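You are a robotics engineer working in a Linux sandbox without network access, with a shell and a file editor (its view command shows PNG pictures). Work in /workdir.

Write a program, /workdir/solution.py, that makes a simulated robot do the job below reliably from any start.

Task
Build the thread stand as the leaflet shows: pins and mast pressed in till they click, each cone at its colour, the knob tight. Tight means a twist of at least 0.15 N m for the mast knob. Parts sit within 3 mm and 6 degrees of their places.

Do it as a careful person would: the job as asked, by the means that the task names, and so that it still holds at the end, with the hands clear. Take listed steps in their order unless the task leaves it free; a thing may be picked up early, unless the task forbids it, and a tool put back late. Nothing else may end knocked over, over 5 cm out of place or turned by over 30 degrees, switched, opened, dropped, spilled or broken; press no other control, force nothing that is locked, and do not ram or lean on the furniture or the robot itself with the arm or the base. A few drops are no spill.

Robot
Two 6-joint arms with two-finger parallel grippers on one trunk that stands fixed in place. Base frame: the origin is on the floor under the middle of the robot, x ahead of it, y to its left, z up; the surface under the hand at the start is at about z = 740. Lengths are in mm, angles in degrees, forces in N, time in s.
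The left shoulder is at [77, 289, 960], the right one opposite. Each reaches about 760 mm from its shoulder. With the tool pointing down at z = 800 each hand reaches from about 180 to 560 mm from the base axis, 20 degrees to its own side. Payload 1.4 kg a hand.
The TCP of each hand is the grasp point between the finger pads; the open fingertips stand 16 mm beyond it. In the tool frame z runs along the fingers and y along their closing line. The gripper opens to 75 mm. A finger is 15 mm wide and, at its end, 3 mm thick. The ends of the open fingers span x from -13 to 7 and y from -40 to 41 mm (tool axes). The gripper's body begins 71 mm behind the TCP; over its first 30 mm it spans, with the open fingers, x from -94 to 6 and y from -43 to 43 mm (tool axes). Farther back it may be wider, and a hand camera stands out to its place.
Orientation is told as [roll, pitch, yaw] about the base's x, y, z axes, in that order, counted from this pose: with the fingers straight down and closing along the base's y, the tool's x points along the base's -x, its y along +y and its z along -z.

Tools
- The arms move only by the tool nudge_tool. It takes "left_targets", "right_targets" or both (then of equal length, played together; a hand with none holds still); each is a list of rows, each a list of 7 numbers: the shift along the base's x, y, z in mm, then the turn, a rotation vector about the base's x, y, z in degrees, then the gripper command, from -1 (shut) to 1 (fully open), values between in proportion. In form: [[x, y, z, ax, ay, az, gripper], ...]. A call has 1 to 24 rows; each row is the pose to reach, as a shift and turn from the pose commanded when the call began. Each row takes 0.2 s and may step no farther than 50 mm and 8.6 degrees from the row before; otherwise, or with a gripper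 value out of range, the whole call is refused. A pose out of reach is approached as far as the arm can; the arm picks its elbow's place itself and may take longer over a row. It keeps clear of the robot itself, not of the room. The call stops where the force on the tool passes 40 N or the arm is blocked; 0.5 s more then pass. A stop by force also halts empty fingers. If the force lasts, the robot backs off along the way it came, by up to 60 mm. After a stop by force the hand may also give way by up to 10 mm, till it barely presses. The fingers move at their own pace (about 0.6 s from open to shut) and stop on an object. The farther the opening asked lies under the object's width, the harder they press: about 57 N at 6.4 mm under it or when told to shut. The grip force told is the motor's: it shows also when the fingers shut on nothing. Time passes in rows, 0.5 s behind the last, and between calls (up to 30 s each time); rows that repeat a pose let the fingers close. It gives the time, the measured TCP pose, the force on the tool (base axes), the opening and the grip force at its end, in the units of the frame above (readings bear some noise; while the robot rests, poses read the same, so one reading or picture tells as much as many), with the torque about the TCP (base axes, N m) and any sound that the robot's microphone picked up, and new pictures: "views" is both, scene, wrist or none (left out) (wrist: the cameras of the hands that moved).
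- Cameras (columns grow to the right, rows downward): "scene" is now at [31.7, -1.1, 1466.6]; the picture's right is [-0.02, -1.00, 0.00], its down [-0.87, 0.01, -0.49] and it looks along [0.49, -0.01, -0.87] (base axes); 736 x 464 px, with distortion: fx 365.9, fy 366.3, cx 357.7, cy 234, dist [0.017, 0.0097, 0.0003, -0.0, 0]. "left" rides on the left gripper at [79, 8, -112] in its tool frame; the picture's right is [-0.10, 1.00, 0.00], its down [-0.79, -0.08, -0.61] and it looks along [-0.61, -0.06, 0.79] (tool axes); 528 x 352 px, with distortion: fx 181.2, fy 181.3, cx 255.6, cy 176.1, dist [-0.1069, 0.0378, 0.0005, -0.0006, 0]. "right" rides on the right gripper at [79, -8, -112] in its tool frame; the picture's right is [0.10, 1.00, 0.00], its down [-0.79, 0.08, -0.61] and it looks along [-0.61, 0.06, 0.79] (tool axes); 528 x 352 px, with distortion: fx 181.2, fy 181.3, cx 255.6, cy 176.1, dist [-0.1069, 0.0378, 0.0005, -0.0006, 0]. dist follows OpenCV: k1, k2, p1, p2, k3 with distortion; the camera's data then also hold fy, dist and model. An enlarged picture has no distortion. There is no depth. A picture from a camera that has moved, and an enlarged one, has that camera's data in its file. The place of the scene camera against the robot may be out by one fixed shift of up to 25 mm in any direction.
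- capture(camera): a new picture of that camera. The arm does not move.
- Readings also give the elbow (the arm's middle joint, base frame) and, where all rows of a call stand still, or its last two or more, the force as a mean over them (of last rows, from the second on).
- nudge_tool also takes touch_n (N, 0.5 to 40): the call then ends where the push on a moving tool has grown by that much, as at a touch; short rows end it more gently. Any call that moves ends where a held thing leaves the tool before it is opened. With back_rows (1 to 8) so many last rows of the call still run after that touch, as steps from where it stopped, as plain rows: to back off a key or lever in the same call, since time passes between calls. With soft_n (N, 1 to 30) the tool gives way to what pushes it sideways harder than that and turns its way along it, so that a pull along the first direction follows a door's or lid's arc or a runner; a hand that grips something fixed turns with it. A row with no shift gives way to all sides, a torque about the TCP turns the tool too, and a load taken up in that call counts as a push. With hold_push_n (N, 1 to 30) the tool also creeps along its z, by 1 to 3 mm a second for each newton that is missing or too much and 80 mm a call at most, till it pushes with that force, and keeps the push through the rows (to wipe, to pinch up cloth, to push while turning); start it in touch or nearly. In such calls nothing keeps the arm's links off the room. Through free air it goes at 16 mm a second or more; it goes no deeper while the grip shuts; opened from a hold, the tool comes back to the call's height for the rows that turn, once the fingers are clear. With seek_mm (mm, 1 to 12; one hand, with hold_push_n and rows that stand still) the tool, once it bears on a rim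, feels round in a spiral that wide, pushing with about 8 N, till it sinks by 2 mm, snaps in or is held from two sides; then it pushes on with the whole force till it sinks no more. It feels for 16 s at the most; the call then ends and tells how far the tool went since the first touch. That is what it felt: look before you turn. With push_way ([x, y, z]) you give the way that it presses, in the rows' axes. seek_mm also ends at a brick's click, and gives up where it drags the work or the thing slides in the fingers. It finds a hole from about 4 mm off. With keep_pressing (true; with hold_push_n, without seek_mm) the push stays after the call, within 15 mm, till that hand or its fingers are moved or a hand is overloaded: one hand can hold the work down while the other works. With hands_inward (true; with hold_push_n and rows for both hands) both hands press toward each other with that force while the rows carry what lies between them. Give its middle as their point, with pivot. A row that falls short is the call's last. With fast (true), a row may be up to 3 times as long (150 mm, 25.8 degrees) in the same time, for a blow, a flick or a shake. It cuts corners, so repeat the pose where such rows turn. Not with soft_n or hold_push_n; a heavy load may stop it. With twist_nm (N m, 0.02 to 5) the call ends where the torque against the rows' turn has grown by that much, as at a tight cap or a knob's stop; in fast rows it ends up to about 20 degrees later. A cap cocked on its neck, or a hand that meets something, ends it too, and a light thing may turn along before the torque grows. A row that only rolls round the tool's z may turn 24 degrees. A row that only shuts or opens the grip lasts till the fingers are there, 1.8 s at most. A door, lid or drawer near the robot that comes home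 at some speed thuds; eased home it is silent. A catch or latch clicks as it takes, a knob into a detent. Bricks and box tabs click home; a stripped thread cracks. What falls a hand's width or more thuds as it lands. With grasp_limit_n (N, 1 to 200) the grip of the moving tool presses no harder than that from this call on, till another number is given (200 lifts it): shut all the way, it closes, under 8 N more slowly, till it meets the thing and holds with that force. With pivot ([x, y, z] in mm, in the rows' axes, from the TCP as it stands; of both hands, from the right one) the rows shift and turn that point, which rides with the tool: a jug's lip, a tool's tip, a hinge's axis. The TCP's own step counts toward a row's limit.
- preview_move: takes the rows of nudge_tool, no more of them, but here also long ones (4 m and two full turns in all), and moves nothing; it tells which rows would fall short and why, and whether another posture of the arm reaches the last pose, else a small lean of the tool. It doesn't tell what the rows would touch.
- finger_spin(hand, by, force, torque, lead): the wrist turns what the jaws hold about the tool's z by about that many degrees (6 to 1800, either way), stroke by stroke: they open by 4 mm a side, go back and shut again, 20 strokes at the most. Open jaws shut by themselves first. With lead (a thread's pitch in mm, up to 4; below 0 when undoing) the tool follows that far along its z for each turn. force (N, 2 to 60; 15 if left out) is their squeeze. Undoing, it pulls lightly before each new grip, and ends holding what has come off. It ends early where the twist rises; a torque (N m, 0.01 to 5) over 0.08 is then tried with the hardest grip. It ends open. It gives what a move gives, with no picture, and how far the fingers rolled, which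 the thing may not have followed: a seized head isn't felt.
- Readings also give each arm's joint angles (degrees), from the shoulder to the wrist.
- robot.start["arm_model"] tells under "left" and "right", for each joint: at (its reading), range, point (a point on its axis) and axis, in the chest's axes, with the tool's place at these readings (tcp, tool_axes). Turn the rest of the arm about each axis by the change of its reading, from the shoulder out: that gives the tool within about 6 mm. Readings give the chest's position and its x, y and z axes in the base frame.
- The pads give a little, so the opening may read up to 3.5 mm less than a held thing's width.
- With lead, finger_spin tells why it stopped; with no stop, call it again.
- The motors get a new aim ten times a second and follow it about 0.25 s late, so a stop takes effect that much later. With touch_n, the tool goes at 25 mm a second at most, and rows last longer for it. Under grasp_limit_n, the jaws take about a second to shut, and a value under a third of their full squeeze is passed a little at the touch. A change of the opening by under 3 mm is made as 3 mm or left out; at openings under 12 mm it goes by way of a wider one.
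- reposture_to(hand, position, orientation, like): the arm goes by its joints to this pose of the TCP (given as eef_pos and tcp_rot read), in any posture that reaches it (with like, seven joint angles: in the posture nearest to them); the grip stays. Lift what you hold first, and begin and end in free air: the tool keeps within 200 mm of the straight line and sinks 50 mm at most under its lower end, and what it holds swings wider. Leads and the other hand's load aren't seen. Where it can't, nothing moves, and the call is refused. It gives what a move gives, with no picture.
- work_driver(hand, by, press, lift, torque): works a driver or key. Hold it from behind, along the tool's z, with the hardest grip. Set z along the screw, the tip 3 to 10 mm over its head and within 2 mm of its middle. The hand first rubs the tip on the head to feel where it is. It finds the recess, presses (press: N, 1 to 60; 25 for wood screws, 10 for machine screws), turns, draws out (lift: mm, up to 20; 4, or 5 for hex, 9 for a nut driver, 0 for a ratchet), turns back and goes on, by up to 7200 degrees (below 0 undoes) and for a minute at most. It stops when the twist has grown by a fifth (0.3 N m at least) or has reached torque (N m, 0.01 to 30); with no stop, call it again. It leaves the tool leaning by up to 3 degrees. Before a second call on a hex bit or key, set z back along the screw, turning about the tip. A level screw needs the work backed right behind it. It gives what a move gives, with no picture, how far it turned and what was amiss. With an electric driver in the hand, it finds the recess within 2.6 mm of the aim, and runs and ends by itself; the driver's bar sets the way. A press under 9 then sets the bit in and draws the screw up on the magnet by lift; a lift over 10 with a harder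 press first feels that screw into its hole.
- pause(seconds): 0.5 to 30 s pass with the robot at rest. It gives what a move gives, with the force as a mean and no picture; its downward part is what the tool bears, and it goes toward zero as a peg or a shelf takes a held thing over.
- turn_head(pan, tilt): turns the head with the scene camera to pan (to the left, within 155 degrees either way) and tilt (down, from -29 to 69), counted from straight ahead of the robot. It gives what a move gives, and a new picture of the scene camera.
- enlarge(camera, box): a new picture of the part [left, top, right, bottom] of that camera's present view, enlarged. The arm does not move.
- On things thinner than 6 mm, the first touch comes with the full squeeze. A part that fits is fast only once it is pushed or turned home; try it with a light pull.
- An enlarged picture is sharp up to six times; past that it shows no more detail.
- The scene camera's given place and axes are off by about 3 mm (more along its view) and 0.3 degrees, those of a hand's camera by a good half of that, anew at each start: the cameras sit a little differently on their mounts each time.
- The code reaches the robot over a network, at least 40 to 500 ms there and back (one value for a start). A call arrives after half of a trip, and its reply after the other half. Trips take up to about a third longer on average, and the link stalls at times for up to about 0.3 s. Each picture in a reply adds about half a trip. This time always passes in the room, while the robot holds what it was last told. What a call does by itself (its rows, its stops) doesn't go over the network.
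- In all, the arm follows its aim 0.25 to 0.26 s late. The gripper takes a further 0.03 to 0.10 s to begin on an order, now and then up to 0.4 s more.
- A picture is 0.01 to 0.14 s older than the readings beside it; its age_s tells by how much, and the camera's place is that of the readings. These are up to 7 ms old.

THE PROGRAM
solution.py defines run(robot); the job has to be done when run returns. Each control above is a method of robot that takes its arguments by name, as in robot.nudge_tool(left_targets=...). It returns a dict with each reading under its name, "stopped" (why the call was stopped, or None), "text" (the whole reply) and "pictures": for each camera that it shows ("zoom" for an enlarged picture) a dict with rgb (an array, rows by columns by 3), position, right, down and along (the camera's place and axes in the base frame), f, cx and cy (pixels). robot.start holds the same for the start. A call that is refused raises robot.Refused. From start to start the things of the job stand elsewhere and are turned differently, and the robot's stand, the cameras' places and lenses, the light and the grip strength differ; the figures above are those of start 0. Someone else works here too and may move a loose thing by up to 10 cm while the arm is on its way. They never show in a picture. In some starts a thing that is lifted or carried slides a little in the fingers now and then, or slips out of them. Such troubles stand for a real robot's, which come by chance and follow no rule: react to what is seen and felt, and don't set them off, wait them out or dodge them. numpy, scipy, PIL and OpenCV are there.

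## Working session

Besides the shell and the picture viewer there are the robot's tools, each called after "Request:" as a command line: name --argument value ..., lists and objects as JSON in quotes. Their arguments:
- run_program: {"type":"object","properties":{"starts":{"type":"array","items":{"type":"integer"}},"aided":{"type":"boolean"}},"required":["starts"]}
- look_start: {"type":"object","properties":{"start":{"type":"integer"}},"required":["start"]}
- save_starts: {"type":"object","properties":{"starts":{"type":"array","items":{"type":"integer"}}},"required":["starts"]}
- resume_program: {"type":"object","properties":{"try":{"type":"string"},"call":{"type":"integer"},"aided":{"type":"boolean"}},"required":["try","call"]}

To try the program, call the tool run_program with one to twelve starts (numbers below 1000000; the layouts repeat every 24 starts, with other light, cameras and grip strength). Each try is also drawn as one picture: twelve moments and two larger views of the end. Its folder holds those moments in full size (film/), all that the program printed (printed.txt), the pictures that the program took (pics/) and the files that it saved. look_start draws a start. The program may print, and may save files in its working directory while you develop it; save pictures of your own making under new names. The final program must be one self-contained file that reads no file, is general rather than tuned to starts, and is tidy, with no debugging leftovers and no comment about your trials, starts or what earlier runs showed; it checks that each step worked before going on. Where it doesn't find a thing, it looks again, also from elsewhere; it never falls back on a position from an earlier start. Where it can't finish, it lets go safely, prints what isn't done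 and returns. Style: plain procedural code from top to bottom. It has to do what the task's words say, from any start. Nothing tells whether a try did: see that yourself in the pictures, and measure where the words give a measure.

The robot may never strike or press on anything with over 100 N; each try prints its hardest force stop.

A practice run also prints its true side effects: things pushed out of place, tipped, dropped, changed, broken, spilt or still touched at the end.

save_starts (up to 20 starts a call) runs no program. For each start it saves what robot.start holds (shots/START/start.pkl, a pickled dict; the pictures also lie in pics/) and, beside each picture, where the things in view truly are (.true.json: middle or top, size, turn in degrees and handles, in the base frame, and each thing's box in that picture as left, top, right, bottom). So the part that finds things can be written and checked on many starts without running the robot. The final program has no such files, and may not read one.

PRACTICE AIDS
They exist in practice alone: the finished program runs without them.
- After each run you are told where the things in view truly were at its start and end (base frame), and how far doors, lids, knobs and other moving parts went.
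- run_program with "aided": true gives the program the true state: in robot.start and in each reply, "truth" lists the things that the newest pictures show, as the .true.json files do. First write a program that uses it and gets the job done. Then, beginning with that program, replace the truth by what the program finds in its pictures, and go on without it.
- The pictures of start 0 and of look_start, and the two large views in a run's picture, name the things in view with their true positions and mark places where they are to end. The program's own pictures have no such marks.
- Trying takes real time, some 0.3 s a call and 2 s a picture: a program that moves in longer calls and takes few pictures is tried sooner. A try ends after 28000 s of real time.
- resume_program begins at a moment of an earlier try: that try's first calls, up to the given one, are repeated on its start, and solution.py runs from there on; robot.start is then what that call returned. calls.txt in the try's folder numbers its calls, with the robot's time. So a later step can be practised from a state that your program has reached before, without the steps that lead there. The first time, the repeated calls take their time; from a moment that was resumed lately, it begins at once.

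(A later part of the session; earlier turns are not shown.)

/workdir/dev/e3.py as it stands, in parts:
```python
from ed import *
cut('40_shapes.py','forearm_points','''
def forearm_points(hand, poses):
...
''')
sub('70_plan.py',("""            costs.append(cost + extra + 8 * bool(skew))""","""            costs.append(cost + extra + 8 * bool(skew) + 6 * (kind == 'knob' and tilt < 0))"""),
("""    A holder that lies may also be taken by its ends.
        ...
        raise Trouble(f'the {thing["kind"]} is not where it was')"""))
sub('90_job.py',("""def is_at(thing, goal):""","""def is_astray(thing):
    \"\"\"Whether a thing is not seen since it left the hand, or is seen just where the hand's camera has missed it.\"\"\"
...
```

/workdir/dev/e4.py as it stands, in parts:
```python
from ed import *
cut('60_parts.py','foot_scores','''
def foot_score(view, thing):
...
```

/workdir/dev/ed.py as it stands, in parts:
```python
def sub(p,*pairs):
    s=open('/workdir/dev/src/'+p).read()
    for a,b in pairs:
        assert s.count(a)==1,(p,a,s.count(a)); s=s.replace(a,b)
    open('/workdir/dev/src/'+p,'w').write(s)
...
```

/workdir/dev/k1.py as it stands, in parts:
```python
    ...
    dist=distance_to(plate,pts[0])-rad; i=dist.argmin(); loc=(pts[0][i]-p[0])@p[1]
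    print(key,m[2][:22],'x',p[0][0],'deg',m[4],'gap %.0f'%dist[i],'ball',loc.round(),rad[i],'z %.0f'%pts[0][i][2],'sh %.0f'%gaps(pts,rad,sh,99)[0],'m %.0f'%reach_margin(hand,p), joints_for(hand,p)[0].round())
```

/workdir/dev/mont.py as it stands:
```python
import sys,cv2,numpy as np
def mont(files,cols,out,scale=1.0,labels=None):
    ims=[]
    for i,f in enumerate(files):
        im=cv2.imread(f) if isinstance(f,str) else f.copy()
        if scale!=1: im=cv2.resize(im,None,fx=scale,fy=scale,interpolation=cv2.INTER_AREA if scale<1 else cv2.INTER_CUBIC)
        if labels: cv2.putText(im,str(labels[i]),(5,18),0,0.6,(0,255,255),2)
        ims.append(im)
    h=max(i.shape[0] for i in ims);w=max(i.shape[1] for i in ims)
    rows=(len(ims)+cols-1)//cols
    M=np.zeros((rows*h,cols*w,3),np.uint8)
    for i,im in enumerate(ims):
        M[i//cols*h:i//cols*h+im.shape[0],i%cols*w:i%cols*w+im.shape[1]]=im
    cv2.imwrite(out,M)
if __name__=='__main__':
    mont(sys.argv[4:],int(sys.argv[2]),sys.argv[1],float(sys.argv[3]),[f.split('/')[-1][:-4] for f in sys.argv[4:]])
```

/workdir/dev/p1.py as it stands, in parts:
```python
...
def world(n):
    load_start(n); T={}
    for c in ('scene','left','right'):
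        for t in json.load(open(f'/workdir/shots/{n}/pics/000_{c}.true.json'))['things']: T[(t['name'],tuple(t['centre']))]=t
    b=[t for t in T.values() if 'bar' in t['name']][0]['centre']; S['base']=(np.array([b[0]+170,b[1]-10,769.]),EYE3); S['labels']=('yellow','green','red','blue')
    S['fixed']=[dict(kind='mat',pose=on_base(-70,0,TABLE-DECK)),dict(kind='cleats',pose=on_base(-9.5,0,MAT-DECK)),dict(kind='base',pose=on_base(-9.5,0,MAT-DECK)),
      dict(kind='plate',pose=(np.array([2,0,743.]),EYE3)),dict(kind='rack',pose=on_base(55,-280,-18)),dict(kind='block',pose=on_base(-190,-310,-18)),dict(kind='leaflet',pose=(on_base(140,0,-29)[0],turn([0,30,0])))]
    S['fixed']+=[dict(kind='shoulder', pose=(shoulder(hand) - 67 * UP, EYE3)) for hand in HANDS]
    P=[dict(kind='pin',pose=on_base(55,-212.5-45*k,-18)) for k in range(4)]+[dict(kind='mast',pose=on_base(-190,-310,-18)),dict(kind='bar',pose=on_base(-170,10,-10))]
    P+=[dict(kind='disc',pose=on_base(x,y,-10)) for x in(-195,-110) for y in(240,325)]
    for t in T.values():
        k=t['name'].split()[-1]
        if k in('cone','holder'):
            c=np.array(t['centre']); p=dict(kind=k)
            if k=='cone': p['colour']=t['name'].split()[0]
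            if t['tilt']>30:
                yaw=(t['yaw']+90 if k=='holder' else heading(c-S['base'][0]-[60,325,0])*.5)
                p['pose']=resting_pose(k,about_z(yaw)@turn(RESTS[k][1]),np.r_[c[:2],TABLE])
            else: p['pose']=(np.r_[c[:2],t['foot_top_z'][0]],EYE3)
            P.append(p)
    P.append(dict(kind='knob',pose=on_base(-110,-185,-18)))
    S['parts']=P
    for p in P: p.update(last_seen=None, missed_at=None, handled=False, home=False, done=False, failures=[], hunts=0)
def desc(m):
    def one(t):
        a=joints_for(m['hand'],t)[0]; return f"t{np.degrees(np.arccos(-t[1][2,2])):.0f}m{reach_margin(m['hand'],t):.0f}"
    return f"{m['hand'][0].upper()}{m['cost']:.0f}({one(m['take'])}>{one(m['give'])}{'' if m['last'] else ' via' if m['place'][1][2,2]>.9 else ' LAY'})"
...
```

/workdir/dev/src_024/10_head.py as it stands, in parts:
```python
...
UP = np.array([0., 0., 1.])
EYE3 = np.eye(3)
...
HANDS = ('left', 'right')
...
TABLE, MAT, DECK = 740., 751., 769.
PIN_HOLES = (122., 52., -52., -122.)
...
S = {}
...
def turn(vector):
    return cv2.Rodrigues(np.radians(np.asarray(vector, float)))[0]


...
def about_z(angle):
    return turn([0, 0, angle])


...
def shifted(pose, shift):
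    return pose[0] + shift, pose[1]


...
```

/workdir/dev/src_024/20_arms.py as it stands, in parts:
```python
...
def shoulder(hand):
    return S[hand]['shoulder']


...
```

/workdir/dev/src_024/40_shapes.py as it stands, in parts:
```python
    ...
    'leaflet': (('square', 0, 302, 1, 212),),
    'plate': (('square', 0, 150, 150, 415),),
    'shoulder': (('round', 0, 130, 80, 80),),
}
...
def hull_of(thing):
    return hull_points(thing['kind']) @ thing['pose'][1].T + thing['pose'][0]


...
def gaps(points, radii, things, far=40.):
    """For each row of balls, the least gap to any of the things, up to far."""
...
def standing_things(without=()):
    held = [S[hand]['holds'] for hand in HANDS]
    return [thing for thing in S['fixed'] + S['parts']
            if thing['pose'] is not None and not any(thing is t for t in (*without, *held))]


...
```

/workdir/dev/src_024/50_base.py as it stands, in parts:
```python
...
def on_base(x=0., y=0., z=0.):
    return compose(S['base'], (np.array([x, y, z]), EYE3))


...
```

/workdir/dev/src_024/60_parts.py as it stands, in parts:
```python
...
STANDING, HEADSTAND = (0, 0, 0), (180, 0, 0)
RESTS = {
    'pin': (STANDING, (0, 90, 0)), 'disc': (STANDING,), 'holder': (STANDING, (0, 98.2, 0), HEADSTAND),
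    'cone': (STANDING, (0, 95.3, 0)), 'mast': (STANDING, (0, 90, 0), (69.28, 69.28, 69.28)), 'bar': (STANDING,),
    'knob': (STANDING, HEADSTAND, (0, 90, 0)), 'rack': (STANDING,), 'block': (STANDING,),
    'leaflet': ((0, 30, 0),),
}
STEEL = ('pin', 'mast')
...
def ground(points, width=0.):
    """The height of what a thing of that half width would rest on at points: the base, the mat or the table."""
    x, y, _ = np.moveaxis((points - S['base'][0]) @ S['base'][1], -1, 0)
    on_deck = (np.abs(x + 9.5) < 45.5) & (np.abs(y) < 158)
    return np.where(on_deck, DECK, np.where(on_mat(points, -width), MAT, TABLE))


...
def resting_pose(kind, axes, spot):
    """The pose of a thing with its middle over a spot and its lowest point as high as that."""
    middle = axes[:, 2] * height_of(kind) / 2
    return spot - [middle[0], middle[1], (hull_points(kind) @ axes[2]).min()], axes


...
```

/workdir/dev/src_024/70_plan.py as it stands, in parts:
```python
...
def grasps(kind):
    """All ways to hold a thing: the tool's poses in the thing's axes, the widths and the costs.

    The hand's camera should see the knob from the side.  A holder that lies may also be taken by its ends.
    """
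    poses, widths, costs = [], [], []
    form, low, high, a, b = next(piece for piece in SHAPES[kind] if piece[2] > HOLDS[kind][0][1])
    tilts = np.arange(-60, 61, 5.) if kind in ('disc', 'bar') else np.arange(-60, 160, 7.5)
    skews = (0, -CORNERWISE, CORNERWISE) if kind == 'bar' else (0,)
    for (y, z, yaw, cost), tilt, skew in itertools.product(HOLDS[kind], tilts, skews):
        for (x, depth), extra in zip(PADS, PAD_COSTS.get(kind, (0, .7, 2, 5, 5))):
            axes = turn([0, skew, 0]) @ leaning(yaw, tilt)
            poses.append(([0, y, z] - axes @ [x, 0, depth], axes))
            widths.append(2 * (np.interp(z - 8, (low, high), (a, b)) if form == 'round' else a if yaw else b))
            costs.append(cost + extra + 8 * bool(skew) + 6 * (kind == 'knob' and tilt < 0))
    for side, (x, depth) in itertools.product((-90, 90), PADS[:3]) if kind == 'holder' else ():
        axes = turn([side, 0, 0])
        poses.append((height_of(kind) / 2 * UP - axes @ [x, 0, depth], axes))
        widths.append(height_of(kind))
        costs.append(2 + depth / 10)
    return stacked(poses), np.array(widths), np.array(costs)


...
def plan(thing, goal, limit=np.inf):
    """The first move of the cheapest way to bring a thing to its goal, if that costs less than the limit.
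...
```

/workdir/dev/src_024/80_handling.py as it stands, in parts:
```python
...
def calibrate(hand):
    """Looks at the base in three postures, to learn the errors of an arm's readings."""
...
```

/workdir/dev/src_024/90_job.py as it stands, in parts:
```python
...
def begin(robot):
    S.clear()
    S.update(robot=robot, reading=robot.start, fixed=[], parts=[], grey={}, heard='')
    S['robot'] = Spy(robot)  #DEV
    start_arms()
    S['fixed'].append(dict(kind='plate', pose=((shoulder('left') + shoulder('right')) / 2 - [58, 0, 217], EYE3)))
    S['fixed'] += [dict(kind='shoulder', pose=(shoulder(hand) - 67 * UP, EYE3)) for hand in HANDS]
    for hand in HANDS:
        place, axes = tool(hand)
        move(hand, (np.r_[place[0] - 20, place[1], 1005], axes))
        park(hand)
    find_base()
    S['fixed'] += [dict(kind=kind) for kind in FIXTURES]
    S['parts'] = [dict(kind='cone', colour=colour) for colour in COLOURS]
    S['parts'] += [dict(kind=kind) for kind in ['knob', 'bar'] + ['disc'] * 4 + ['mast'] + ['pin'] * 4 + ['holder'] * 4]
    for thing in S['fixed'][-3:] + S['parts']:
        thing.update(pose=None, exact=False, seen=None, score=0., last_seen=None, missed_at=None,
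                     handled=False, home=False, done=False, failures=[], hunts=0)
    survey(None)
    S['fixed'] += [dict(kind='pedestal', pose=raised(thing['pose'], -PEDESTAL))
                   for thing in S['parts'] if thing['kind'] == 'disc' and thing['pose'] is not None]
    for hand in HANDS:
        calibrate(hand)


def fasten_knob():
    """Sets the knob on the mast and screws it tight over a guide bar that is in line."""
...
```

```bash
cd /workdir/dev; cp -r src src_024b 2>/dev/null; cat > e1.py <<'EOF'
from ed import *
sub('40_shapes.py',("""    'plate': (('square', 0, 150, 150, 415),),
    'shoulder': (('round', 0, 130, 80, 80),),""","""    'chest': (('square', 0, 80, 150, 415),),
    'shoulder': (('round', 0, 160, 75, 75),),"""))
sub('90_job.py',("""    S['fixed'].append(dict(kind='plate', pose=((shoulder('left') + shoulder('right')) / 2 - [58, 0, 217], EYE3)))
    S['fixed'] += [dict(kind='shoulder', pose=(shoulder(hand) - 67 * UP, EYE3)) for hand in HANDS]
""","""    body = [dict(kind='chest', pose=((shoulder('left') + shoulder('right')) / 2 - [32, 0, 180], EYE3))]
    body += [dict(kind='shoulder', pose=(shoulder(hand) - 100 * UP, EYE3)) for hand in HANDS]
    S['fixed'] += body
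"""),("""        calibrate(hand)
""","""        calibrate(hand)
    for piece in body:
        piece['pose'] = shifted(piece['pose'], np.mean([S[hand]['errors'][6:9] for hand in HANDS], 0))
"""))
sub('60_parts.py',("'knob': (STANDING, HEADSTAND, (0, 90, 0))","'knob': (STANDING, (0, 90, 0), HEADSTAND)"))
sub('70_plan.py',("np.arange(-60, 160, 7.5)","np.arange(-150, 160, 7.5)"))
EOF
cat ed.py; python3 e1.py; grep -n "plate" src/*.py p1.py; sed -n 1,194p src/50_base.py
```

```text
def sub(p,*pairs):
    s=open('/workdir/dev/src/'+p).read()
    for a,b in pairs:
        assert s.count(a)==1,(p,a,s.count(a)); s=s.replace(a,b)
    open('/workdir/dev/src/'+p,'w').write(s)
def cut(p,name,new):
    import re
    s=open('/workdir/dev/src/'+p).read(); m=re.search(r'^def '+name+r'\(.*?(?=\n\n\n|\Z)',s,re.S|re.M); assert m,name
    open('/workdir/dev/src/'+p,'w').write((s[:m.start()]+new.strip('\n')+s[m.end():]).rstrip('\n')+'\n')
src/50_base.py:40:        match = np.nan_to_num(cv2.matchTemplate(flat, pattern, cv2.TM_CCOEFF_NORMED, mask=mask), posinf=0)
p1.py:9:      dict(kind='plate',pose=(np.array([2,0,743.]),EYE3)),dict(kind='rack',pose=on_base(55,-280,-18)),dict(kind='block',pose=on_base(-190,-310,-18)),dict(kind='leaflet',pose=(on_base(140,0,-29)[0],turn([0,30,0])))]

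# ---------------------------------------------------------------- the base, and the hands' true places

COLOURS = {'yellow': (.85, .68, .12), 'green': (.2, .58, .28), 'red': (.75, .13, .13), 'blue': (.13, .3, .72)}
CREAM = np.array([.88, .84, .68])


def base_edges(colours=None):
    """The edges of the base and of the mat under it, from the top of the mast's hole."""
    edges = [box_edges(-55, 36, -158, 158, 0, 7, -GREY), box_edges(-5.3, 5.3, -7.3, 7.3, 0, 4, GREY),
             box_edges(-244.3, 104, -374, 374, MAT - DECK, 14, (.7, .3, 0))]
    for k, y in enumerate(PIN_HOLES):
        step = unit(CREAM - COLOURS[colours[k]]) * .6 if colours else (0, 0, 0)
        edges += [box_edges(-50.1, -33.1, y - 17, y + 17, .45, 5, step), ring_edge(np.array([0, y, 0]), 4.3, 8, GREY)]
    return np.vstack(edges)


def on_base(x=0., y=0., z=0.):
    return compose(S['base'], (np.array([x, y, z]), EYE3))


def plan_view(view, height, x_range, y_range, scale):
    """The view laid flat on a level: rows run along x, columns along y."""
    x, y = np.meshgrid(np.arange(*x_range, scale), np.arange(*y_range, scale), indexing='ij')
    pixels = project(view, np.stack([x, y, 0 * x + height], -1)).astype(np.float32)
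    return cv2.remap(view['image'], pixels[..., 0], pixels[..., 1], cv2.INTER_LINEAR)


def spot_base(view):
    """The rough pose of the base: a long pale board on a dark ground."""
    flat = plan_view(view, DECK, (150, 850), (-550, 550), 3.) @ GREY.astype(np.float32)
    x, y = np.meshgrid(np.arange(-40, 41) * 3., np.arange(-70, 71) * 3., indexing='ij')
    best = (-1, None)
    for yaw in np.arange(-24, 25, 3):
        u, v, _ = np.moveaxis(np.stack([x, y, 0 * x], -1) @ about_z(yaw), -1, 0)
        pattern = ((u > -58) & (u < 36) & (np.abs(v) < 158)).astype(np.float32)
        for hole in PIN_HOLES:
            pattern[(u > -50) & (u < -33) & (np.abs(v - hole) < 17)] = .5
        mask = ((u > -100) & (u < 80) & (np.abs(v) < 195)).astype(np.float32)
        match = np.nan_to_num(cv2.matchTemplate(flat, pattern, cv2.TM_CCOEFF_NORMED, mask=mask), posinf=0)
        _, score, _, (column, row) = cv2.minMaxLoc(match)
        if score > best[0]:
            best = (score, (np.array([150 + 3. * (row + 40), -550 + 3. * (column + 70), DECK]), about_z(yaw)))
    return best[1] if best[0] > .55 else None


def fit_base(views, spread, reaches, colours=None):
    """Fits the base's place and turn, and the head camera's height and lean."""
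    model, base, error = base_edges(colours), S['base'], S['head_error']
    shown = [model[in_view(view, placed(model, base)[:, :3])] for view in views]

    def outcome(x):
        return (base[0] + [x[0], x[1], 0], about_z(x[2]) @ base[1]), error + [0, 0, x[3], x[4], x[5], 0]

    def scenes(x):
        pose, head = outcome(x)
        return [(view, placed(edges, pose), displaced(camera_pose(view), head)) for view, edges in zip(views, shown)]

    x, _, share, _ = fit_edges(scenes, np.diag(np.square(spread)), reaches)
    S['base'], S['head_error'] = outcome(x)
    for view in views:
        view['pose'] = displaced(camera_pose(view), S['head_error'])
    return share


def colour_at(view, point):
    u, v = np.round(project(view, point)).astype(int)
    return view['image'][max(v - 2, 0):v + 3, max(u - 2, 0):u + 3].reshape(-1, 3).mean(0)


def read_labels(view):
    """The colour of the label before each pin hole."""
    seen = [unit(colour_at(view, on_base(-41.5, y)[0])) for y in PIN_HOLES]
    return max(itertools.permutations(COLOURS),
               key=lambda order: sum(colour @ unit(np.array(COLOURS[name])) for colour, name in zip(seen, order)))


def find_base():
    for pan, tilt in ((-3, 57), (-3, 48), (15, 57), (-20, 57)):
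        S['head'] = S['robot'].turn_head(pan=pan, tilt=tilt)['pictures']['scene']
        S['head_error'] = np.zeros(6)
        view = enlarged('scene')
        S['base'] = spot_base(view)
        if S['base'] is None:
            continue
        fit_base([view], (10, 10, 3, 15, .1, .1), (7, 5, 4, 3, 2, 2))
        near = close_up('scene', [on_base(x, y)[0] for x in (-60, 40) for y in (-160, 160)], 15)
        S['labels'] = read_labels(near)
        if fit_base([near, view], (5, 5, 1, 8, .25, .25), (6, 4, 3, 2, 1.5), S['labels']) > .6:
            S['marks'] = placed(base_edges(S['labels']), S['base'])
            S['fixed'] += [dict(kind='mat', pose=on_base(-70, 0, TABLE - DECK))]
            S['fixed'] += [dict(kind=kind, pose=on_base(-9.5, 0, MAT - DECK)) for kind in ('cleats', 'base')]
            return
    raise Trouble('the base is not to be seen')


def find_mount(hand, views):
    """Finds where a hand's camera truly sits, by the open fingers in one more picture added to the views."""
    arm = S[hand]
    picture = send(hand, [arm['command']], views='wrist')['pictures'][hand]
    arm['told_mount'] = compose(inverse(reading(hand)), camera_pose(picture))
    gap = np.array([0, opening(hand) / 2, 0])
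    edges = np.vstack([line_edge((start + gap) * side, (end + gap) * side, (0, out * side[1], 0), 1.5, GREY)
                       for start, end, out in FINGER_OUTLINE for side in ((1, 1, 1), (1, -1, 1))])
    views.append(close_up(hand, placed(edges, tool(hand))[:, :3], 8))
    shift, _, share, _ = fit_edges(lambda x: [(view, edges, shifted(arm['told_mount'], x)) for view in views],
                                   2.25 * EYE3, (12, 9, 6, 4, 2.5, 1.5))
    note('say', 'mount', hand, arm['told_mount'][0], shift, share)  #DEV
    arm['mount'] = shifted(arm['told_mount'], shift * (share > .5))


def rough_turn(view, edges, limit):
    """The turn of a hand camera, by up to limit, that lays the edges best on its picture."""
    soft = cv2.GaussianBlur(view['image'], (0, 0), 2)
    across, down = cv2.Sobel(soft, -1, 1, 0) / 8, cv2.Sobel(soft, -1, 0, 1) / 8
    corner = np.array(soft.shape[1::-1]) - 1
    swings = np.linspace(-limit, limit, 7 + 2 * int(.6 * limit))
    best = (-np.inf, None)
    for angles in itertools.product(swings, swings, np.linspace(-.4, .4, 5) * limit):
        step = np.r_[0, 0, 0, view['pose'][1] @ angles]
        pixels, normals = edge_normals(view, edges, displaced(view['pose'], step))
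        inside = ((pixels > 0) & (pixels < corner)).all(1)
        u, v = np.round(pixels[inside]).astype(int).T
        slopes = across[v, u] * normals[inside, :1] + down[v, u] * normals[inside, 1:]
        score = np.tanh((slopes * edges[inside, 9:]).sum(1) / .03).sum()
        if score > best[0]:
            best = (score, step)
    return best[1]


def marks_in(view):
    """The edges of the mat, the base and the steel parts that are fast in it, as far as a view shows them."""
    marks = [S['marks'][visible(view, S['marks'])]]
    for thing in S['parts']:
        if thing['kind'] in STEEL and thing['done']:
            edges = placed(outline(thing, view['pose'][0], 4.), thing['pose'])
            marks.append(edges[visible(view, edges, [thing])])
    return np.vstack(marks)


def fit_camera(view, pose, prior):
    """Fits the pose of a hand camera to the marks; returns its step, the information on it and the share that fits."""
    spread, start, reaches, needed = np.sqrt(np.trace(prior[3:, 3:])), np.zeros(6), (4, 2.5, 1.5), 25
    view['pose'] = pose
    if spread > 1:
        rough = S['marks'][in_view(view, S['marks'][:, :3])][::2] if spread > 3 else marks_in(view)
        start = rough_turn(view, rough, min(3 * spread, 15))
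        reaches, needed = (10, 8, 6, 4, 3, 2, 1.5), 120 if spread > 3 else 40
    view['pose'] = displaced(pose, start)
    edges = marks_in(view)
    step, told, share, count = fit_edges(lambda x: [(view, edges, displaced(pose, x))], prior, reaches, start)
    note('locate', view, edges, spread, step, share, count)  #DEV
    return step, told, share * (count >= needed)


def locate(hand, loaded=False):
    """Corrects a hand's errors by the marks in its camera's picture; returns the view.

    Where the marks are not near where they should be, or under a load, it allows for the arm's slack.
    """
    arm = S[hand]
    view = enlarged(hand)
    if arm['checked_at'] is not None:
        gone = difference(view['read'], arm['checked_at'])
        keep = np.r_[np.ones(15), np.full(6, .9 * np.exp(-length(gone[:3]) / 120 - length(gone[3:]) / 25))]
        arm['errors'] = arm['errors'] * keep
        arm['doubt'] = arm['doubt'] * np.outer(keep, keep) + np.diag((1 - keep ** 2) * ERROR_SPREAD ** 2)
    arm['checked_at'] = view['read']
    pose = compose(true_of(hand, view['read']), arm['mount'])
    _, slope = jacobian(lambda e: difference(compose(true_of(hand, view['read'], e), arm['mount']), pose),
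                        arm['errors'], .01)
    errors, best = arm['errors'], .5
    for doubt in (arm['doubt'], arm['doubt'] + np.diag(SLACK ** 2))[loaded:]:
        prior = slope @ doubt @ slope.T
        step, told, share = fit_camera(view, pose, prior)
        if share > best + .05:
            best, gain = share, doubt @ slope.T @ np.linalg.inv(prior)
            arm['errors'] = errors + gain @ step
            arm['doubt'] = doubt - gain @ (prior - np.linalg.inv(np.linalg.inv(prior) + told)) @ gain.T
        if share > .85:
            break
    view.update(pose=compose(true_of(hand, view['read']), arm['mount']), located=best > .5)
    note('located', view)  #DEV
    return view


def head_view(points, margin):
    """A close-up of the head camera, lined up with the marks of the base in it."""
    view = close_up('scene', points, margin)
    edges = S['marks'][visible(view, S['marks'])]
    shift, _, share, count = fit_edges(lambda x: [(view, edges, shifted(view['pose'], x))], np.diag([.5, .5, .01]), (4, 2.5, 1.5))
    note('say', 'head', shift, share, count)  #DEV
    view['pose'] = shifted(view['pose'], shift * (share > .6))
    return view
```

```bash
cd /workdir/dev; python3 - <<'EOF'
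s=open('p1.py').read()
s=s.replace("dict(kind='plate',pose=(np.array([2,0,743.]),EYE3))","dict(kind='chest',pose=(np.array([28,0,780.]),EYE3))").replace("shoulder(hand) - 67 * UP","shoulder(hand) - 100 * UP")
s=s.replace("t['yaw']+90 if k=='holder'","t['yaw']+float(os.environ.get('HY',-90)) if k=='holder'")
open('p1.py','w').write(s)
EOF
(python3 p1.py 9 18 6 8 > o1.txt &) ; HY=90 python3 p1.py 9 18 6 8 > o2.txt; sleep 5; cat o1.txt; grep holder o2.txt
```

```text
== 9 [ 490. -140.  769.]
   pin 122R7(t30m120>t30m94) 52R7(t30m114>t30m128) -52R7(t30m104>t30m163) -122R7(t30m89>t30m168) [4s]
   disc -122R8(t20m60>t20m131) -52R9(t15m89>t15m105) 52R9(t30m39>t30m139) 122L8(t25m36>t25m62) [11s]
   holder 122R8(t23m49>t23m68) 52R9(t8m74>t8m56) -52R9(t0m124>t0m52) -122R23(t14m71>t14m31 LAY) -122R13(t46m134>t52m96) [17s]
   cone -122R8(t45m33>t45m111) -52R8(t30m42>t30m133) 52L8(t38m58>t38m60) 122L7(t30m170>t30m71) [24s]
   mast 0R7(t23m90>t23m97) [24s]
   bar 0R11(t25m83>t25m48) [25s]
   knob 0R9(t23m78>t23m43) [25s]
== 18 [490. -40. 769.]
   pin 122R7(t38m155>t38m65) 52R7(t30m121>t30m76) -52R7(t30m120>t30m129) -122R7(t23m84>t23m123) [5s]
   disc -122R9(t25m45>t25m137) -52L9(t35m37>t35m58) 52L8(t20m89>t20m56) 122L8(t15m39>t15m69) [11s]
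   holder 122L8(t23m63>t23m100) 52R8(t30m121>t30m83) -52R8(t23m154>t23m104) -122R22(t14m87>t14m20 LAY) -122R13(t46m150>t52m28) [17s]
   cone -122R8(t45m30>t45m130) -52L8(t38m143>t38m57) 52L7(t30m45>t30m89) 122L7(t30m171>t30m119) [24s]
   mast 0R7(t23m52>t23m52) [25s]
   bar 0R11(t35m98>t35m44) [25s]
   knob 0R9(t30m53>t30m50) [25s]
== 6 [ 490. -140.  769.]
   pin 122R7(t30m120>t30m94) 52R7(t30m114>t30m128) -52R7(t30m104>t30m163) -122R7(t30m89>t30m168) [5s]
   disc -122R8(t20m60>t20m131) -52R9(t15m89>t15m105) 52R9(t30m37>t30m139) 122L8(t25m36>t25m61) [12s]
   holder 122R8(t23m118>t23m68) 52R8(t23m126>t23m102) -52R8(t15m45>t15m105) -122R22(t7m83>t7m43 LAY) -122R12(t38m72>t60m48) [19s]
   cone -122R8(t45m36>t45m111) -52R8(t30m43>t30m133) 52L7(t38m124>t38m60) 122L7(t30m154>t30m71) [27s]
   mast 0R7(t23m90>t23m97) [27s]
   bar 0R11(t25m83>t25m48) [27s]
   knob 0R9(t23m78>t23m43) [28s]
== 8 [540. -90. 769.]
   pin 122R7(t38m106>t38m57) 52R7(t30m71>t30m62) -52R7(t30m66>t30m102) -122R7(t30m57>t30m119) [3s]
   disc -122R9(t20m44>t20m78) -52R9(t30m37>t30m81) 52R10(t35m32>t35m93) 122L8(t30m99>t30m69) [9s]
   holder 122L8(t30m58>t30m66) 52R8(t30m36>t30m68) -52R8(t23m67>t23m77) -122R25(t17m67>t8m48 LAY) -122R12(t53m147>t45m54) [14s]
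   cone -52R8(t45m32>t45m163) 52L7(t38m97>t38m51) 122L7(t30m150>t30m54) -122R14(t68m8>t68m86) [20s]
   mast 0R7(t30m76>t30m64) [20s]
   bar 0R13(t30m37>t30m22) [20s]
   knob 0R9(t38m63>t38m51) [20s]
   holder 122R8(t23m49>t23m68) 52R9(t8m74>t8m56) -52R9(t0m124>t0m52) -122R21(t23m102>t23m64 LAY) -122R12(t38m44>t60m48) [18s]
   holder 122L8(t23m63>t23m100) 52R8(t30m121>t30m83) -52R8(t23m154>t23m104) -122R21(t16m90>t16m139 LAY) -122R13(t38m75>t60m65) [17s]
   holder 122R8(t23m118>t23m68) 52R8(t23m126>t23m102) -52R8(t15m45>t15m105) -122R22(t16m108>t16m72 LAY) -122R13(t38m44>t60m48) [18s]
   holder 122L8(t30m58>t30m66) 52R8(t30m36>t30m68) -52R8(t23m67>t23m77) -122R26(t17m51>t8m48 LAY) -122R12(t53m147>t45m54) [14s]
```

```bash
cd /workdir/dev; cat > drop1.py <<'EOF'
from p1 import *
rng=np.random.default_rng(int(sys.argv[1])); N=int(sys.argv[2])
ORDER=(('pin',-12,PIN_HOLES),('disc',0,PIN_HOLES[::-1]),('holder',4.8,PIN_HOLES),('cone',4.8,PIN_HOLES[::-1]),('mast',-12,(0,)),('bar',148.3,(0,)),('knob',162,(0,)))
for kind in sys.argv[3:]:
  bad=0; t0=time.time(); cs=[]
  for it in range(N):
    n=int(rng.integers(24)); world(n)
    for k,z,ys in ORDER:
        ps=[p for p in S['parts'] if p['kind']==k]
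        if k=='cone': ps.sort(key=lambda p:ys.index(PIN_HOLES[S['labels'].index(p['colour'])]))
        m=len(ps) if k!=kind else int(rng.integers(len(ps)))
        for p,y in list(zip(ps,ys))[:m]: p.update(pose=on_base(0,y,z),done=True)
        if k==kind: thing,goal=ps[m],on_base(0,ys[m],z); break
    while 1:
        rest=RESTS[kind][int(rng.integers(kind in STEEL or kind=='cone',len(RESTS[kind])))]
        spot=on_base(rng.uniform(-250,120),rng.uniform(-400,400))[0] if rng.random()<.5 else goal[0]+np.r_[rng.normal(0,70,2),0]
        if spot[0]<225: continue
        yaw=rng.uniform(0,360); spot[2]=ground(spot); pose=resting_pose(kind,about_z(yaw)@turn(rest),spot)
        h=hull_of(dict(thing,pose=pose))
        if gaps(h[None],np.zeros(len(h)),standing_things([thing]))[0]>-.3: break
    thing['pose']=pose; o=[]
    for _ in range(4):
        m=plan(thing,goal)
        if not m: o.append('FAIL'); break
        o.append(desc(m)); thing['pose']=m['place']
        if len(o)==1: cs.append(m['cost'])
        if m['last']: break
    if not m or not m['last'] or cs[-1]>45:
        bad+=not m; print(' ',kind,'lay',n,'base',S['base'][0][:2],'rel',(spot-S['base'][0]).round(),'rest',rest,'yaw %.0f'%yaw,'gap %.0f'%gaps(h[None],np.zeros(len(h)),[t for t in standing_things([thing]) if t['kind']!='mat' and not (spot[2]==DECK and t['kind'] in('base','cleats'))])[0],*o,flush=True)
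  print(kind,'failed',bad,'of',N,'median cost %.0f'%np.median(cs),'%.0fs'%(time.time()-t0),flush=True)
EOF
(python3 drop1.py 1 24 knob holder bar disc > o1.txt 2>&1 &) ; timeout 560 python3 drop1.py 2 24 cone pin mast > o2.txt 2>&1; cat o1.txt o2.txt
```

```text
  knob lay 11 base [490. -90.] rel [ 23. -91.   0.] rest (0, 90, 0) yaw 112 gap 2 FAIL
  knob lay 21 base [540. -90.] rel [ 61.  18. -18.] rest (180, 0, 0) yaw 2 gap 4 FAIL
  knob lay 16 base [540. -90.] rel [ 36. -29.   0.] rest (0, 0, 0) yaw 277 gap 5 FAIL
  knob lay 11 base [490. -90.] rel [128. 141. -29.] rest (180, 0, 0) yaw 217 gap -0 FAIL
knob failed 4 of 24 median cost 15 18s
  holder lay 9 base [ 490. -140.] rel [ 217. -171.  -29.] rest (180, 0, 0) yaw 168 gap 40 FAIL
  holder lay 14 base [490. 110.] rel [ 40.  88. -18.] rest (180, 0, 0) yaw 58 gap 0 FAIL
holder failed 2 of 24 median cost 19 42s
  bar lay 7 base [590. -40.] rel [100. 373. -18.] rest (0, 0, 0) yaw 357 gap 40 FAIL
  bar lay 5 base [540.  10.] rel [-42. 325. -18.] rest (0, 0, 0) yaw 310 gap 40 FAIL
  bar lay 2 base [540.  10.] rel [ 84.  22. -18.] rest (0, 0, 0) yaw 350 gap 7 FAIL
bar failed 3 of 24 median cost 19 11s
  disc lay 11 base [490. -90.] rel [154.  15. -29.] rest (0, 0, 0) yaw 339 gap -0 FAIL
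disc failed 1 of 24 median cost 15 17s
  cone lay 16 base [540. -90.] rel [ 72. -70. -18.] rest (0, 95.3, 0) yaw 281 gap 0 FAIL
cone failed 1 of 24 median cost 16 75s
  pin lay 12 base [490. -90.] rel [ 3. 72.  0.] rest (0, 90, 0) yaw 171 gap 40 R49(t8m16>t8m157 LAY) R27(t15m37>t75m66 via) R7(t23m71>t23m72)
  pin lay 10 base [490. 110.] rel [-195.  339.  -18.] rest (0, 90, 0) yaw 233 gap 1 L46(t8m130>t8m82 LAY) L27(t15m83>t75m64 via) L7(t23m81>t23m138)
  pin lay 8 base [540. -90.] rel [  57. -102.  -18.] rest (0, 90, 0) yaw 94 gap 7 FAIL
  pin lay 9 base [ 490. -140.] rel [-205.  -38.  -18.] rest (0, 90, 0) yaw 306 gap 3 R51(t0m68>t0m141 LAY) R28(t15m44>t75m68 via) R7(t23m141>t23m142)
  pin lay 6 base [ 490. -140.] rel [192.  95. -29.] rest (0, 90, 0) yaw 152 gap 9 FAIL
  pin lay 0 base [490.  10.] rel [101.   3. -18.] rest (0, 90, 0) yaw 239 gap 19 FAIL
  pin lay 8 base [540. -90.] rel [27. 64.  0.] rest (0, 90, 0) yaw 332 gap 40 R46(t31m29>t8m25 LAY) L27(t15m109>t75m103 via) R7(t38m92>t38m57)
  pin lay 12 base [490. -90.] rel [-46. 112.   0.] rest (0, 90, 0) yaw 333 gap 22 R47(t0m27>t0m133 LAY) R27(t15m37>t75m66 via) R7(t23m71>t23m72)
  pin lay 9 base [ 490. -140.] rel [-197.  -35.  -18.] rest (0, 90, 0) yaw 328 gap 1 R60(t0m19>t0m115 LAY) R26(t15m121>t75m69 via) R7(t30m93>t30m94)
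  pin lay 9 base [ 490. -140.] rel [-172.   58.  -18.] rest (0, 90, 0) yaw 155 gap 1 R49(t0m47>t0m82 LAY) R26(t15m30>t75m69 via) R7(t30m93>t30m94)
  pin lay 6 base [ 490. -140.] rel [ 96. 244. -18.] rest (0, 90, 0) yaw 52 gap 1 FAIL
  pin lay 4 base [540. -40.] rel [  98. -261.  -18.] rest (0, 90, 0) yaw 300 gap 6 FAIL
  pin lay 6 base [ 490. -140.] rel [-172. -194.  -18.] rest (0, 90, 0) yaw 275 gap -0 R48(t0m63>t0m110 LAY) R28(t15m121>t75m30 via) R7(t23m130>t23m131)
pin failed 5 of 24 median cost 35 115s
  mast lay 13 base [440.  60.] rel [-118.  -25.  -18.] rest (69.28, 69.28, 69.28) yaw 65 gap 2 L46(t30m75>t60m94)
  mast lay 11 base [490. -90.] rel [ 63. 289. -18.] rest (69.28, 69.28, 69.28) yaw 325 gap 28 FAIL
  mast lay 20 base [490. -90.] rel [200. -11. -29.] rest (69.28, 69.28, 69.28) yaw 177 gap 1 FAIL
  mast lay 11 base [490. -90.] rel [ 62.  -0. -18.] rest (69.28, 69.28, 69.28) yaw 93 gap 9 FAIL
  mast lay 17 base [490. -40.] rel [-27. -93.   0.] rest (69.28, 69.28, 69.28) yaw 92 gap -0 FAIL
  mast lay 5 base [540.  10.] rel [ 87.  19. -18.] rest (69.28, 69.28, 69.28) yaw 105 gap 16 FAIL
  mast lay 4 base [540. -40.] rel [11. 22.  0.] rest (69.28, 69.28, 69.28) yaw 32 gap 2 FAIL
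  mast lay 13 base [440.  60.] rel [-97. 251. -18.] rest (69.28, 69.28, 69.28) yaw 192 gap 40 FAIL
  mast lay 11 base [490. -90.] rel [-66.  91. -18.] rest (0, 90, 0) yaw 267 gap 0 FAIL
  mast lay 20 base [490. -90.] rel [ 89. 116. -18.] rest (69.28, 69.28, 69.28) yaw 69 gap 8 FAIL
mast failed 9 of 24 median cost 24 14s
```

```bash
cd /workdir; for d in runs/024_* runs/023_start39; do echo $d $(ls -l --time-style=+%H:%M -tr $d/*.jpg | sed -n '1p;$p' | awk '{print $6}') $(tail -1 $d/log.txt | cut -c1-60); done; nproc; free -m
```

```text
runs/024_start24 08:47 09:38 [872 1481s] say inspect blue 0.76 0.66 [ 1.4 0. -0. 0.1
runs/024_start26 08:47 09:20 [643 1052s] say STOPPED a knob is out of reach ['knob', 'las
runs/024_start30 08:47 09:37 [851 1287s] say inspect blue 0.79 0.66 [ 0.5 -0.9 -0. -0.
runs/024_start33 08:47 09:04 [413 549s] say STOPPED a holder is out of reach ['holders',
runs/024_start35 08:47 09:38 [840 1319s] say inspect blue 0.78 0.68 [ 0. -0.9 -0. -0.1
runs/024_start40 08:47 09:38 [944 1356s] say inspect blue 0.82 0.67 [-0.3 0. -0. 0.
runs/024_start42 08:47 09:18 [901 1575s] say STOPPED a holder is not in its place ['holde
runs/024_start46 08:47 09:36 [823 1226s] say inspect blue 0.74 0.68 [ 2.3 -0.9 -0. 0.
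runs/024_start47 08:47 09:52 [1006 1761s] say inspect blue 0.88 0.71 [-0.9 0.7 -0. -0.1
runs/023_start39 05:10 06:04 [909 1418s] say inspect blue 0.8 0.75 [ 3. -0.7 0. -0.1 -
2
               total        used        free      shared  buff/cache   available
Mem:            3984         396        3458          13         387        3588
Swap:              0           0           0
```

```bash
cd /workdir; grep -n "PLAN knob" runs/024_start47/log.txt | cut -c1-250; awk -F'[][ ]' '$2>=690 && $2<=765' runs/024_start47/log.txt | grep -v "locate\|travel" | cut -c1-210
```

```text
579:[713 1188s] ==== PLAN knob right 14.44 from [-262. -122.  -29.] up to [  0.   0. 162.] last grip [-4.3  7.5 18.7] tilt 37 margin 38 J [ 44.  20. 142.  24. 128. 105.] > tilt 38 margin 59 J [ 20.  34.  71.  42.  69. -35.] cpu 59
624:[768 1269s] ==== PLAN knob right 12.31 from [-203.  -51.   -6.] LYING to [  0.   0. 162.] last grip [-10.8  -0.   14.8] tilt 30 margin 41 J [  7.  25. 143.  -0.  63. 104.] > tilt 60 margin 139 J [ 15.  22. 101.   2.  54. -28.] cpu 63
[690 1160s] say head [0. 0. 0.] 1.0 31
[690 1160s] held bar [-2.2 -1.1 -1.   0.3 -0.  -0.1] 0.9 ev 1.0 w 17.5
[690 1160s] say offer 0 0
[699 1173s] settle right 7 [0.8 0.1 0. ] 1.63 [0.6 0.1 0.2]
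[700 1175s] say dipped [-1.2  0.7  0.7] [0.4, 0.8, 0.6]
[703 1176s] held bar [-0.4  0.4  0.5 -0.  -1.4  0. ] 0.9 ev 1.0 w 17.5
[703 1176s] say dip [-1.9 -1.1  8. ] read [-2.4 -0.3  6.7] tilt 1.87 [5.6, 0.1, -0.8]
[706 1179s] held bar [ 0.1 -0.  -0.3 -0.1 -0.4  0. ] 0.92 ev 1.0 w 17.5
[706 1179s] say bar above its seat -0.31
[711 1188s] say inspect bar 1.06 1.0 [ 0.4  0.4 -0.   0.   0.1 -0.3] True
[711 1188s] say DONE bar [ 0.4  0.4 -0. ]
[713 1188s] say inspect knob 0.9 0.69 [ 0.3 -0.1 -0.   0.   0.   0. ] False
[713 1188s] ==== PLAN knob right 14.44 from [-262. -122.  -29.] up to [  0.   0. 162.] last grip [-4.3  7.5 18.7] tilt 37 margin 38 J [ 44.  20. 142.  24. 128. 105.] > tilt 38 margin 59 J [ 20.  34.  71.  42.  
[716 1195s] take knob [-0.5 -1.4  1.8 -0.3  0.3  0. ] 0.67 ev 0.95 w 39.6
[717 1197s] settle right 1 [-0.2  0.2  0. ] -0.44 [-0.3  0.1  0.4]
[730 1216s] settle right 11 [1.7 2.3 0. ] -0.26 [ 1.4 -1.3 -0. ]
[731 1218s] shut right at [ 273.8 -190.   759.5] miss [ 3.5  2.1 -1.  -0.5  0.1 -0.2] F [-6.9, -2.7, 8.9] T [-0.01, 0.09, -0.03] w 24.4 g 17.7
[737 1229s] held knob [ 4.6  2.3  0.7 -1.   0.7  0.8] 0.77 ev 0.93 w 24.4
[737 1229s] say offer 0 0
[742 1238s] settle right 3 [-0.7 -0.1  0. ] -0.44 [-0.6  0.2 -0.2]
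[743 1240s] say dipped [-0.9 -1.5 -1.2] [-5.4, -2.3, 9.1]
[745 1240s] held knob [-4.2 -2.3 -3.1  0.7 -2.7 -0.5] 0.59 ev 0.69 w 24.4
[745 1240s] say dip [9.1 4.  3.4] read [-0.9 -1.5 -1.2] tilt 2.04 [-5.4, -2.3, 9.1]
[750 1244s] say head [-0.2 -0.1 -0. ] 1.0 38
[750 1244s] held knob [0. 0. 0. 0. 0. 0.] 0.4 ev 0.37 w 24.1
[750 1244s] say offer 0 0
[753 1249s] settle right 1 [ 0.3 -0.2  0. ] -0.78 [ 0.4 -0.2 -0.1]
[754 1251s] say dipped [ 2.2 -0.1  4.1] [-3.9, -2.2, -0.3]
[756 1251s] held knob [0. 0. 0. 0. 0. 0.] 0.36 ev 0.39 w 24.1
[756 1251s] say dip [2.4 0.3 3.2] read [ 2.2 -0.1  4.1] tilt 1.21 [-3.9, -2.2, -0.3]
[761 1255s] say head [-0.2 -0.  -0. ] 1.0 23
[761 1255s] held knob [0. 0. 0. 0. 0. 0.] 0.31 ev 0.41 w 24.1
[761 1255s] say TROUBLE the knob does not go into its place
[761 1255s] say putting back [-262.2 -123.4  -27.2]
[762 1255s]   SAYS nudge_tool stopped in row 20 (right hand): the held thing left the tool; the commanded pose is now the measured one | heard: thud
```

```bash
cd /workdir/runs/024_start47; ls 07[1-6]*.jpg | tr '\n' ' '; python3 ../../dev/mont.py /tmp/m.png 3 0.62 0716_take.jpg 0737_held.jpg 0737_heldH.jpg 0745_held.jpg 0750_held.jpg 0750_heldH.jpg 0756_held.jpg 0761_held.jpg 0761_heldH.jpg; awk -F'[][ ]' '$2>=713 && $2<=762' log.txt | grep "locate" | cut -c1-150
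```

```text
0711_inspect.jpg 0711_survey.jpg 0713_inspect.jpg 0713_survey.jpg 0716_take.jpg 0736_nolocate.jpg 0737_held.jpg 0745_held.jpg 0750_held.jpg 0750_heldH.jpg 0756_held.jpg 0761_held.jpg 0761_heldH.jpg 0767_inspect.jpg 0768_inspect.jpg 0768_survey.jpg [715 1195s] locate right  [ 0.7  0.2  1.2  0.3 -0.1  0. ] 0.88 126
[736 1229s] locate right  [ 0.1 -0.1 -0.1 -0.  -0.  -0. ] 0.16 23
[736 1229s] locate right WIDE [-8.   1.1  0.5  0.1  1.9 -0.2] 0.24 45
[736 1229s] locate FAILED
[739 1233s] locate right  [ 0.1 -0.2  0.2  0.   0.1  0. ] 0.21 47
[739 1233s] locate right WIDE [ 9.5  4.4  6.6  1.6 -2.8  0.3] 0.85 163
[744 1240s] locate right WIDE [-8.3 -2.5 -1.7 -1.2  1.7 -0.2] 0.94 223
[748 1244s] locate right  [-0.4  0.1  0.7 -0.1  0.   0. ] 0.18 41
[748 1244s] locate right WIDE [-7.6 -3.9 -4.  -1.5  2.  -0.3] 0.92 209
[752 1247s] locate right  [-0.2 -0.2 -0.1 -0.1  0.  -0. ] 0.94 201
[755 1251s] locate right WIDE [-0.7 -0.5  0.7  0.  -0.1 -0.1] 0.95 213
[759 1255s] locate right  [-1.2  1.1 -0.1 -0.   0.2  0. ] 0.96 194[ WARN:0@0.017] global loadsave.cpp:275 findDecoder imread_('0737_heldH.jpg'): can't open/read file: check file path/integrity
Traceback (most recent call last):
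  File "/workdir/runs/024_start47/../../dev/mont.py", line 16, in <module>
    mont(sys.argv[4:],int(sys.argv[2]),sys.argv[1],float(sys.argv[3]),[f.split('/')[-1][:-4] for f in sys.argv[4:]])
    ~~~~^^^^^^^^^^^^^^^^^^^^^^^^^^^^^^^^^^^^^^^^^^^^^^^^^^^^^^^^^^^^^^^^^^^^^^^^^^^^^^^^^^^^^^^^^^^^^^^^^^^^^^^^^^^^
  File "/workdir/runs/024_start47/../../dev/mont.py", line 6, in mont
    if scale!=1: im=cv2.resize(im,None,fx=scale,fy=scale,interpolation=cv2.INTER_AREA if scale<1 else cv2.INTER_CUBIC)
                    ~~~~~~~~~~^^^^^^^^^^^^^^^^^^^^^^^^^^^^^^^^^^^^^^^^^^^^^^^^^^^^^^^^^^^^^^^^^^^^^^^^^^^^^^^^^^^^^^^^
cv2.error: OpenCV(4.12.0) /io/opencv/modules/imgproc/src/resize.cpp:4208: error: (-215:Assertion failed) !ssize.empty() in function 'resize'
```

View /tmp/m.png

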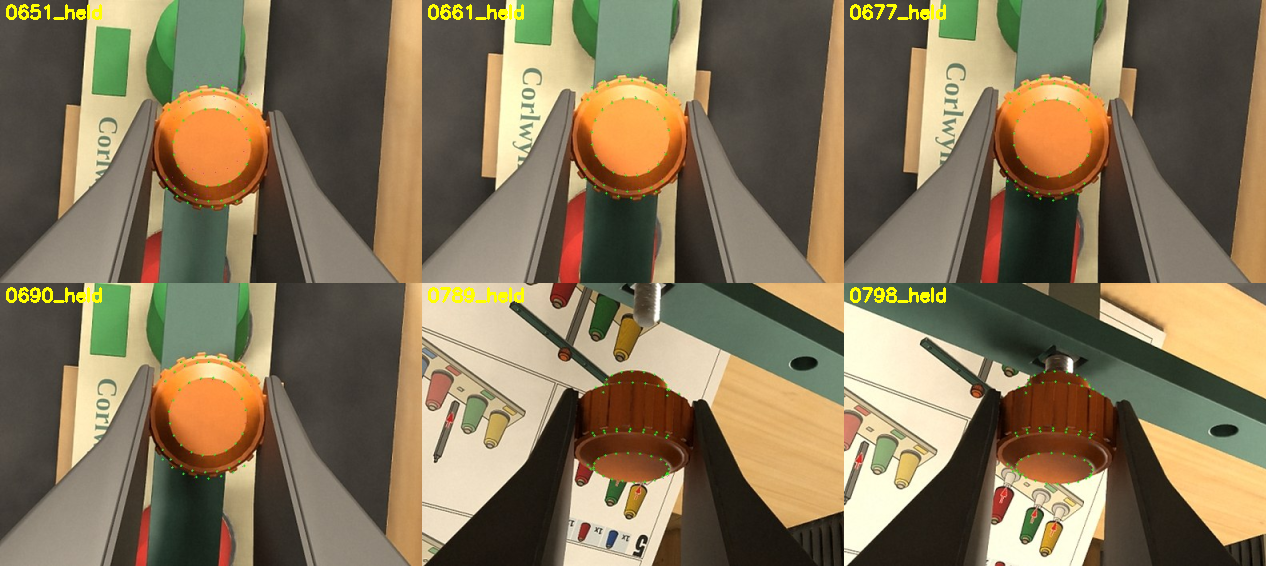

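```bash
cd /workdir/runs/024_start47; python3 ../../dev/mont.py /tmp/m.png 3 0.62 0716_take.jpg 0736_nolocate.jpg 0737_held.jpg 0745_held.jpg 0750_held.jpg 0750_heldH.jpg 0756_held.jpg 0761_held.jpg 0761_heldH.jpg
```

```text
(no output)
```

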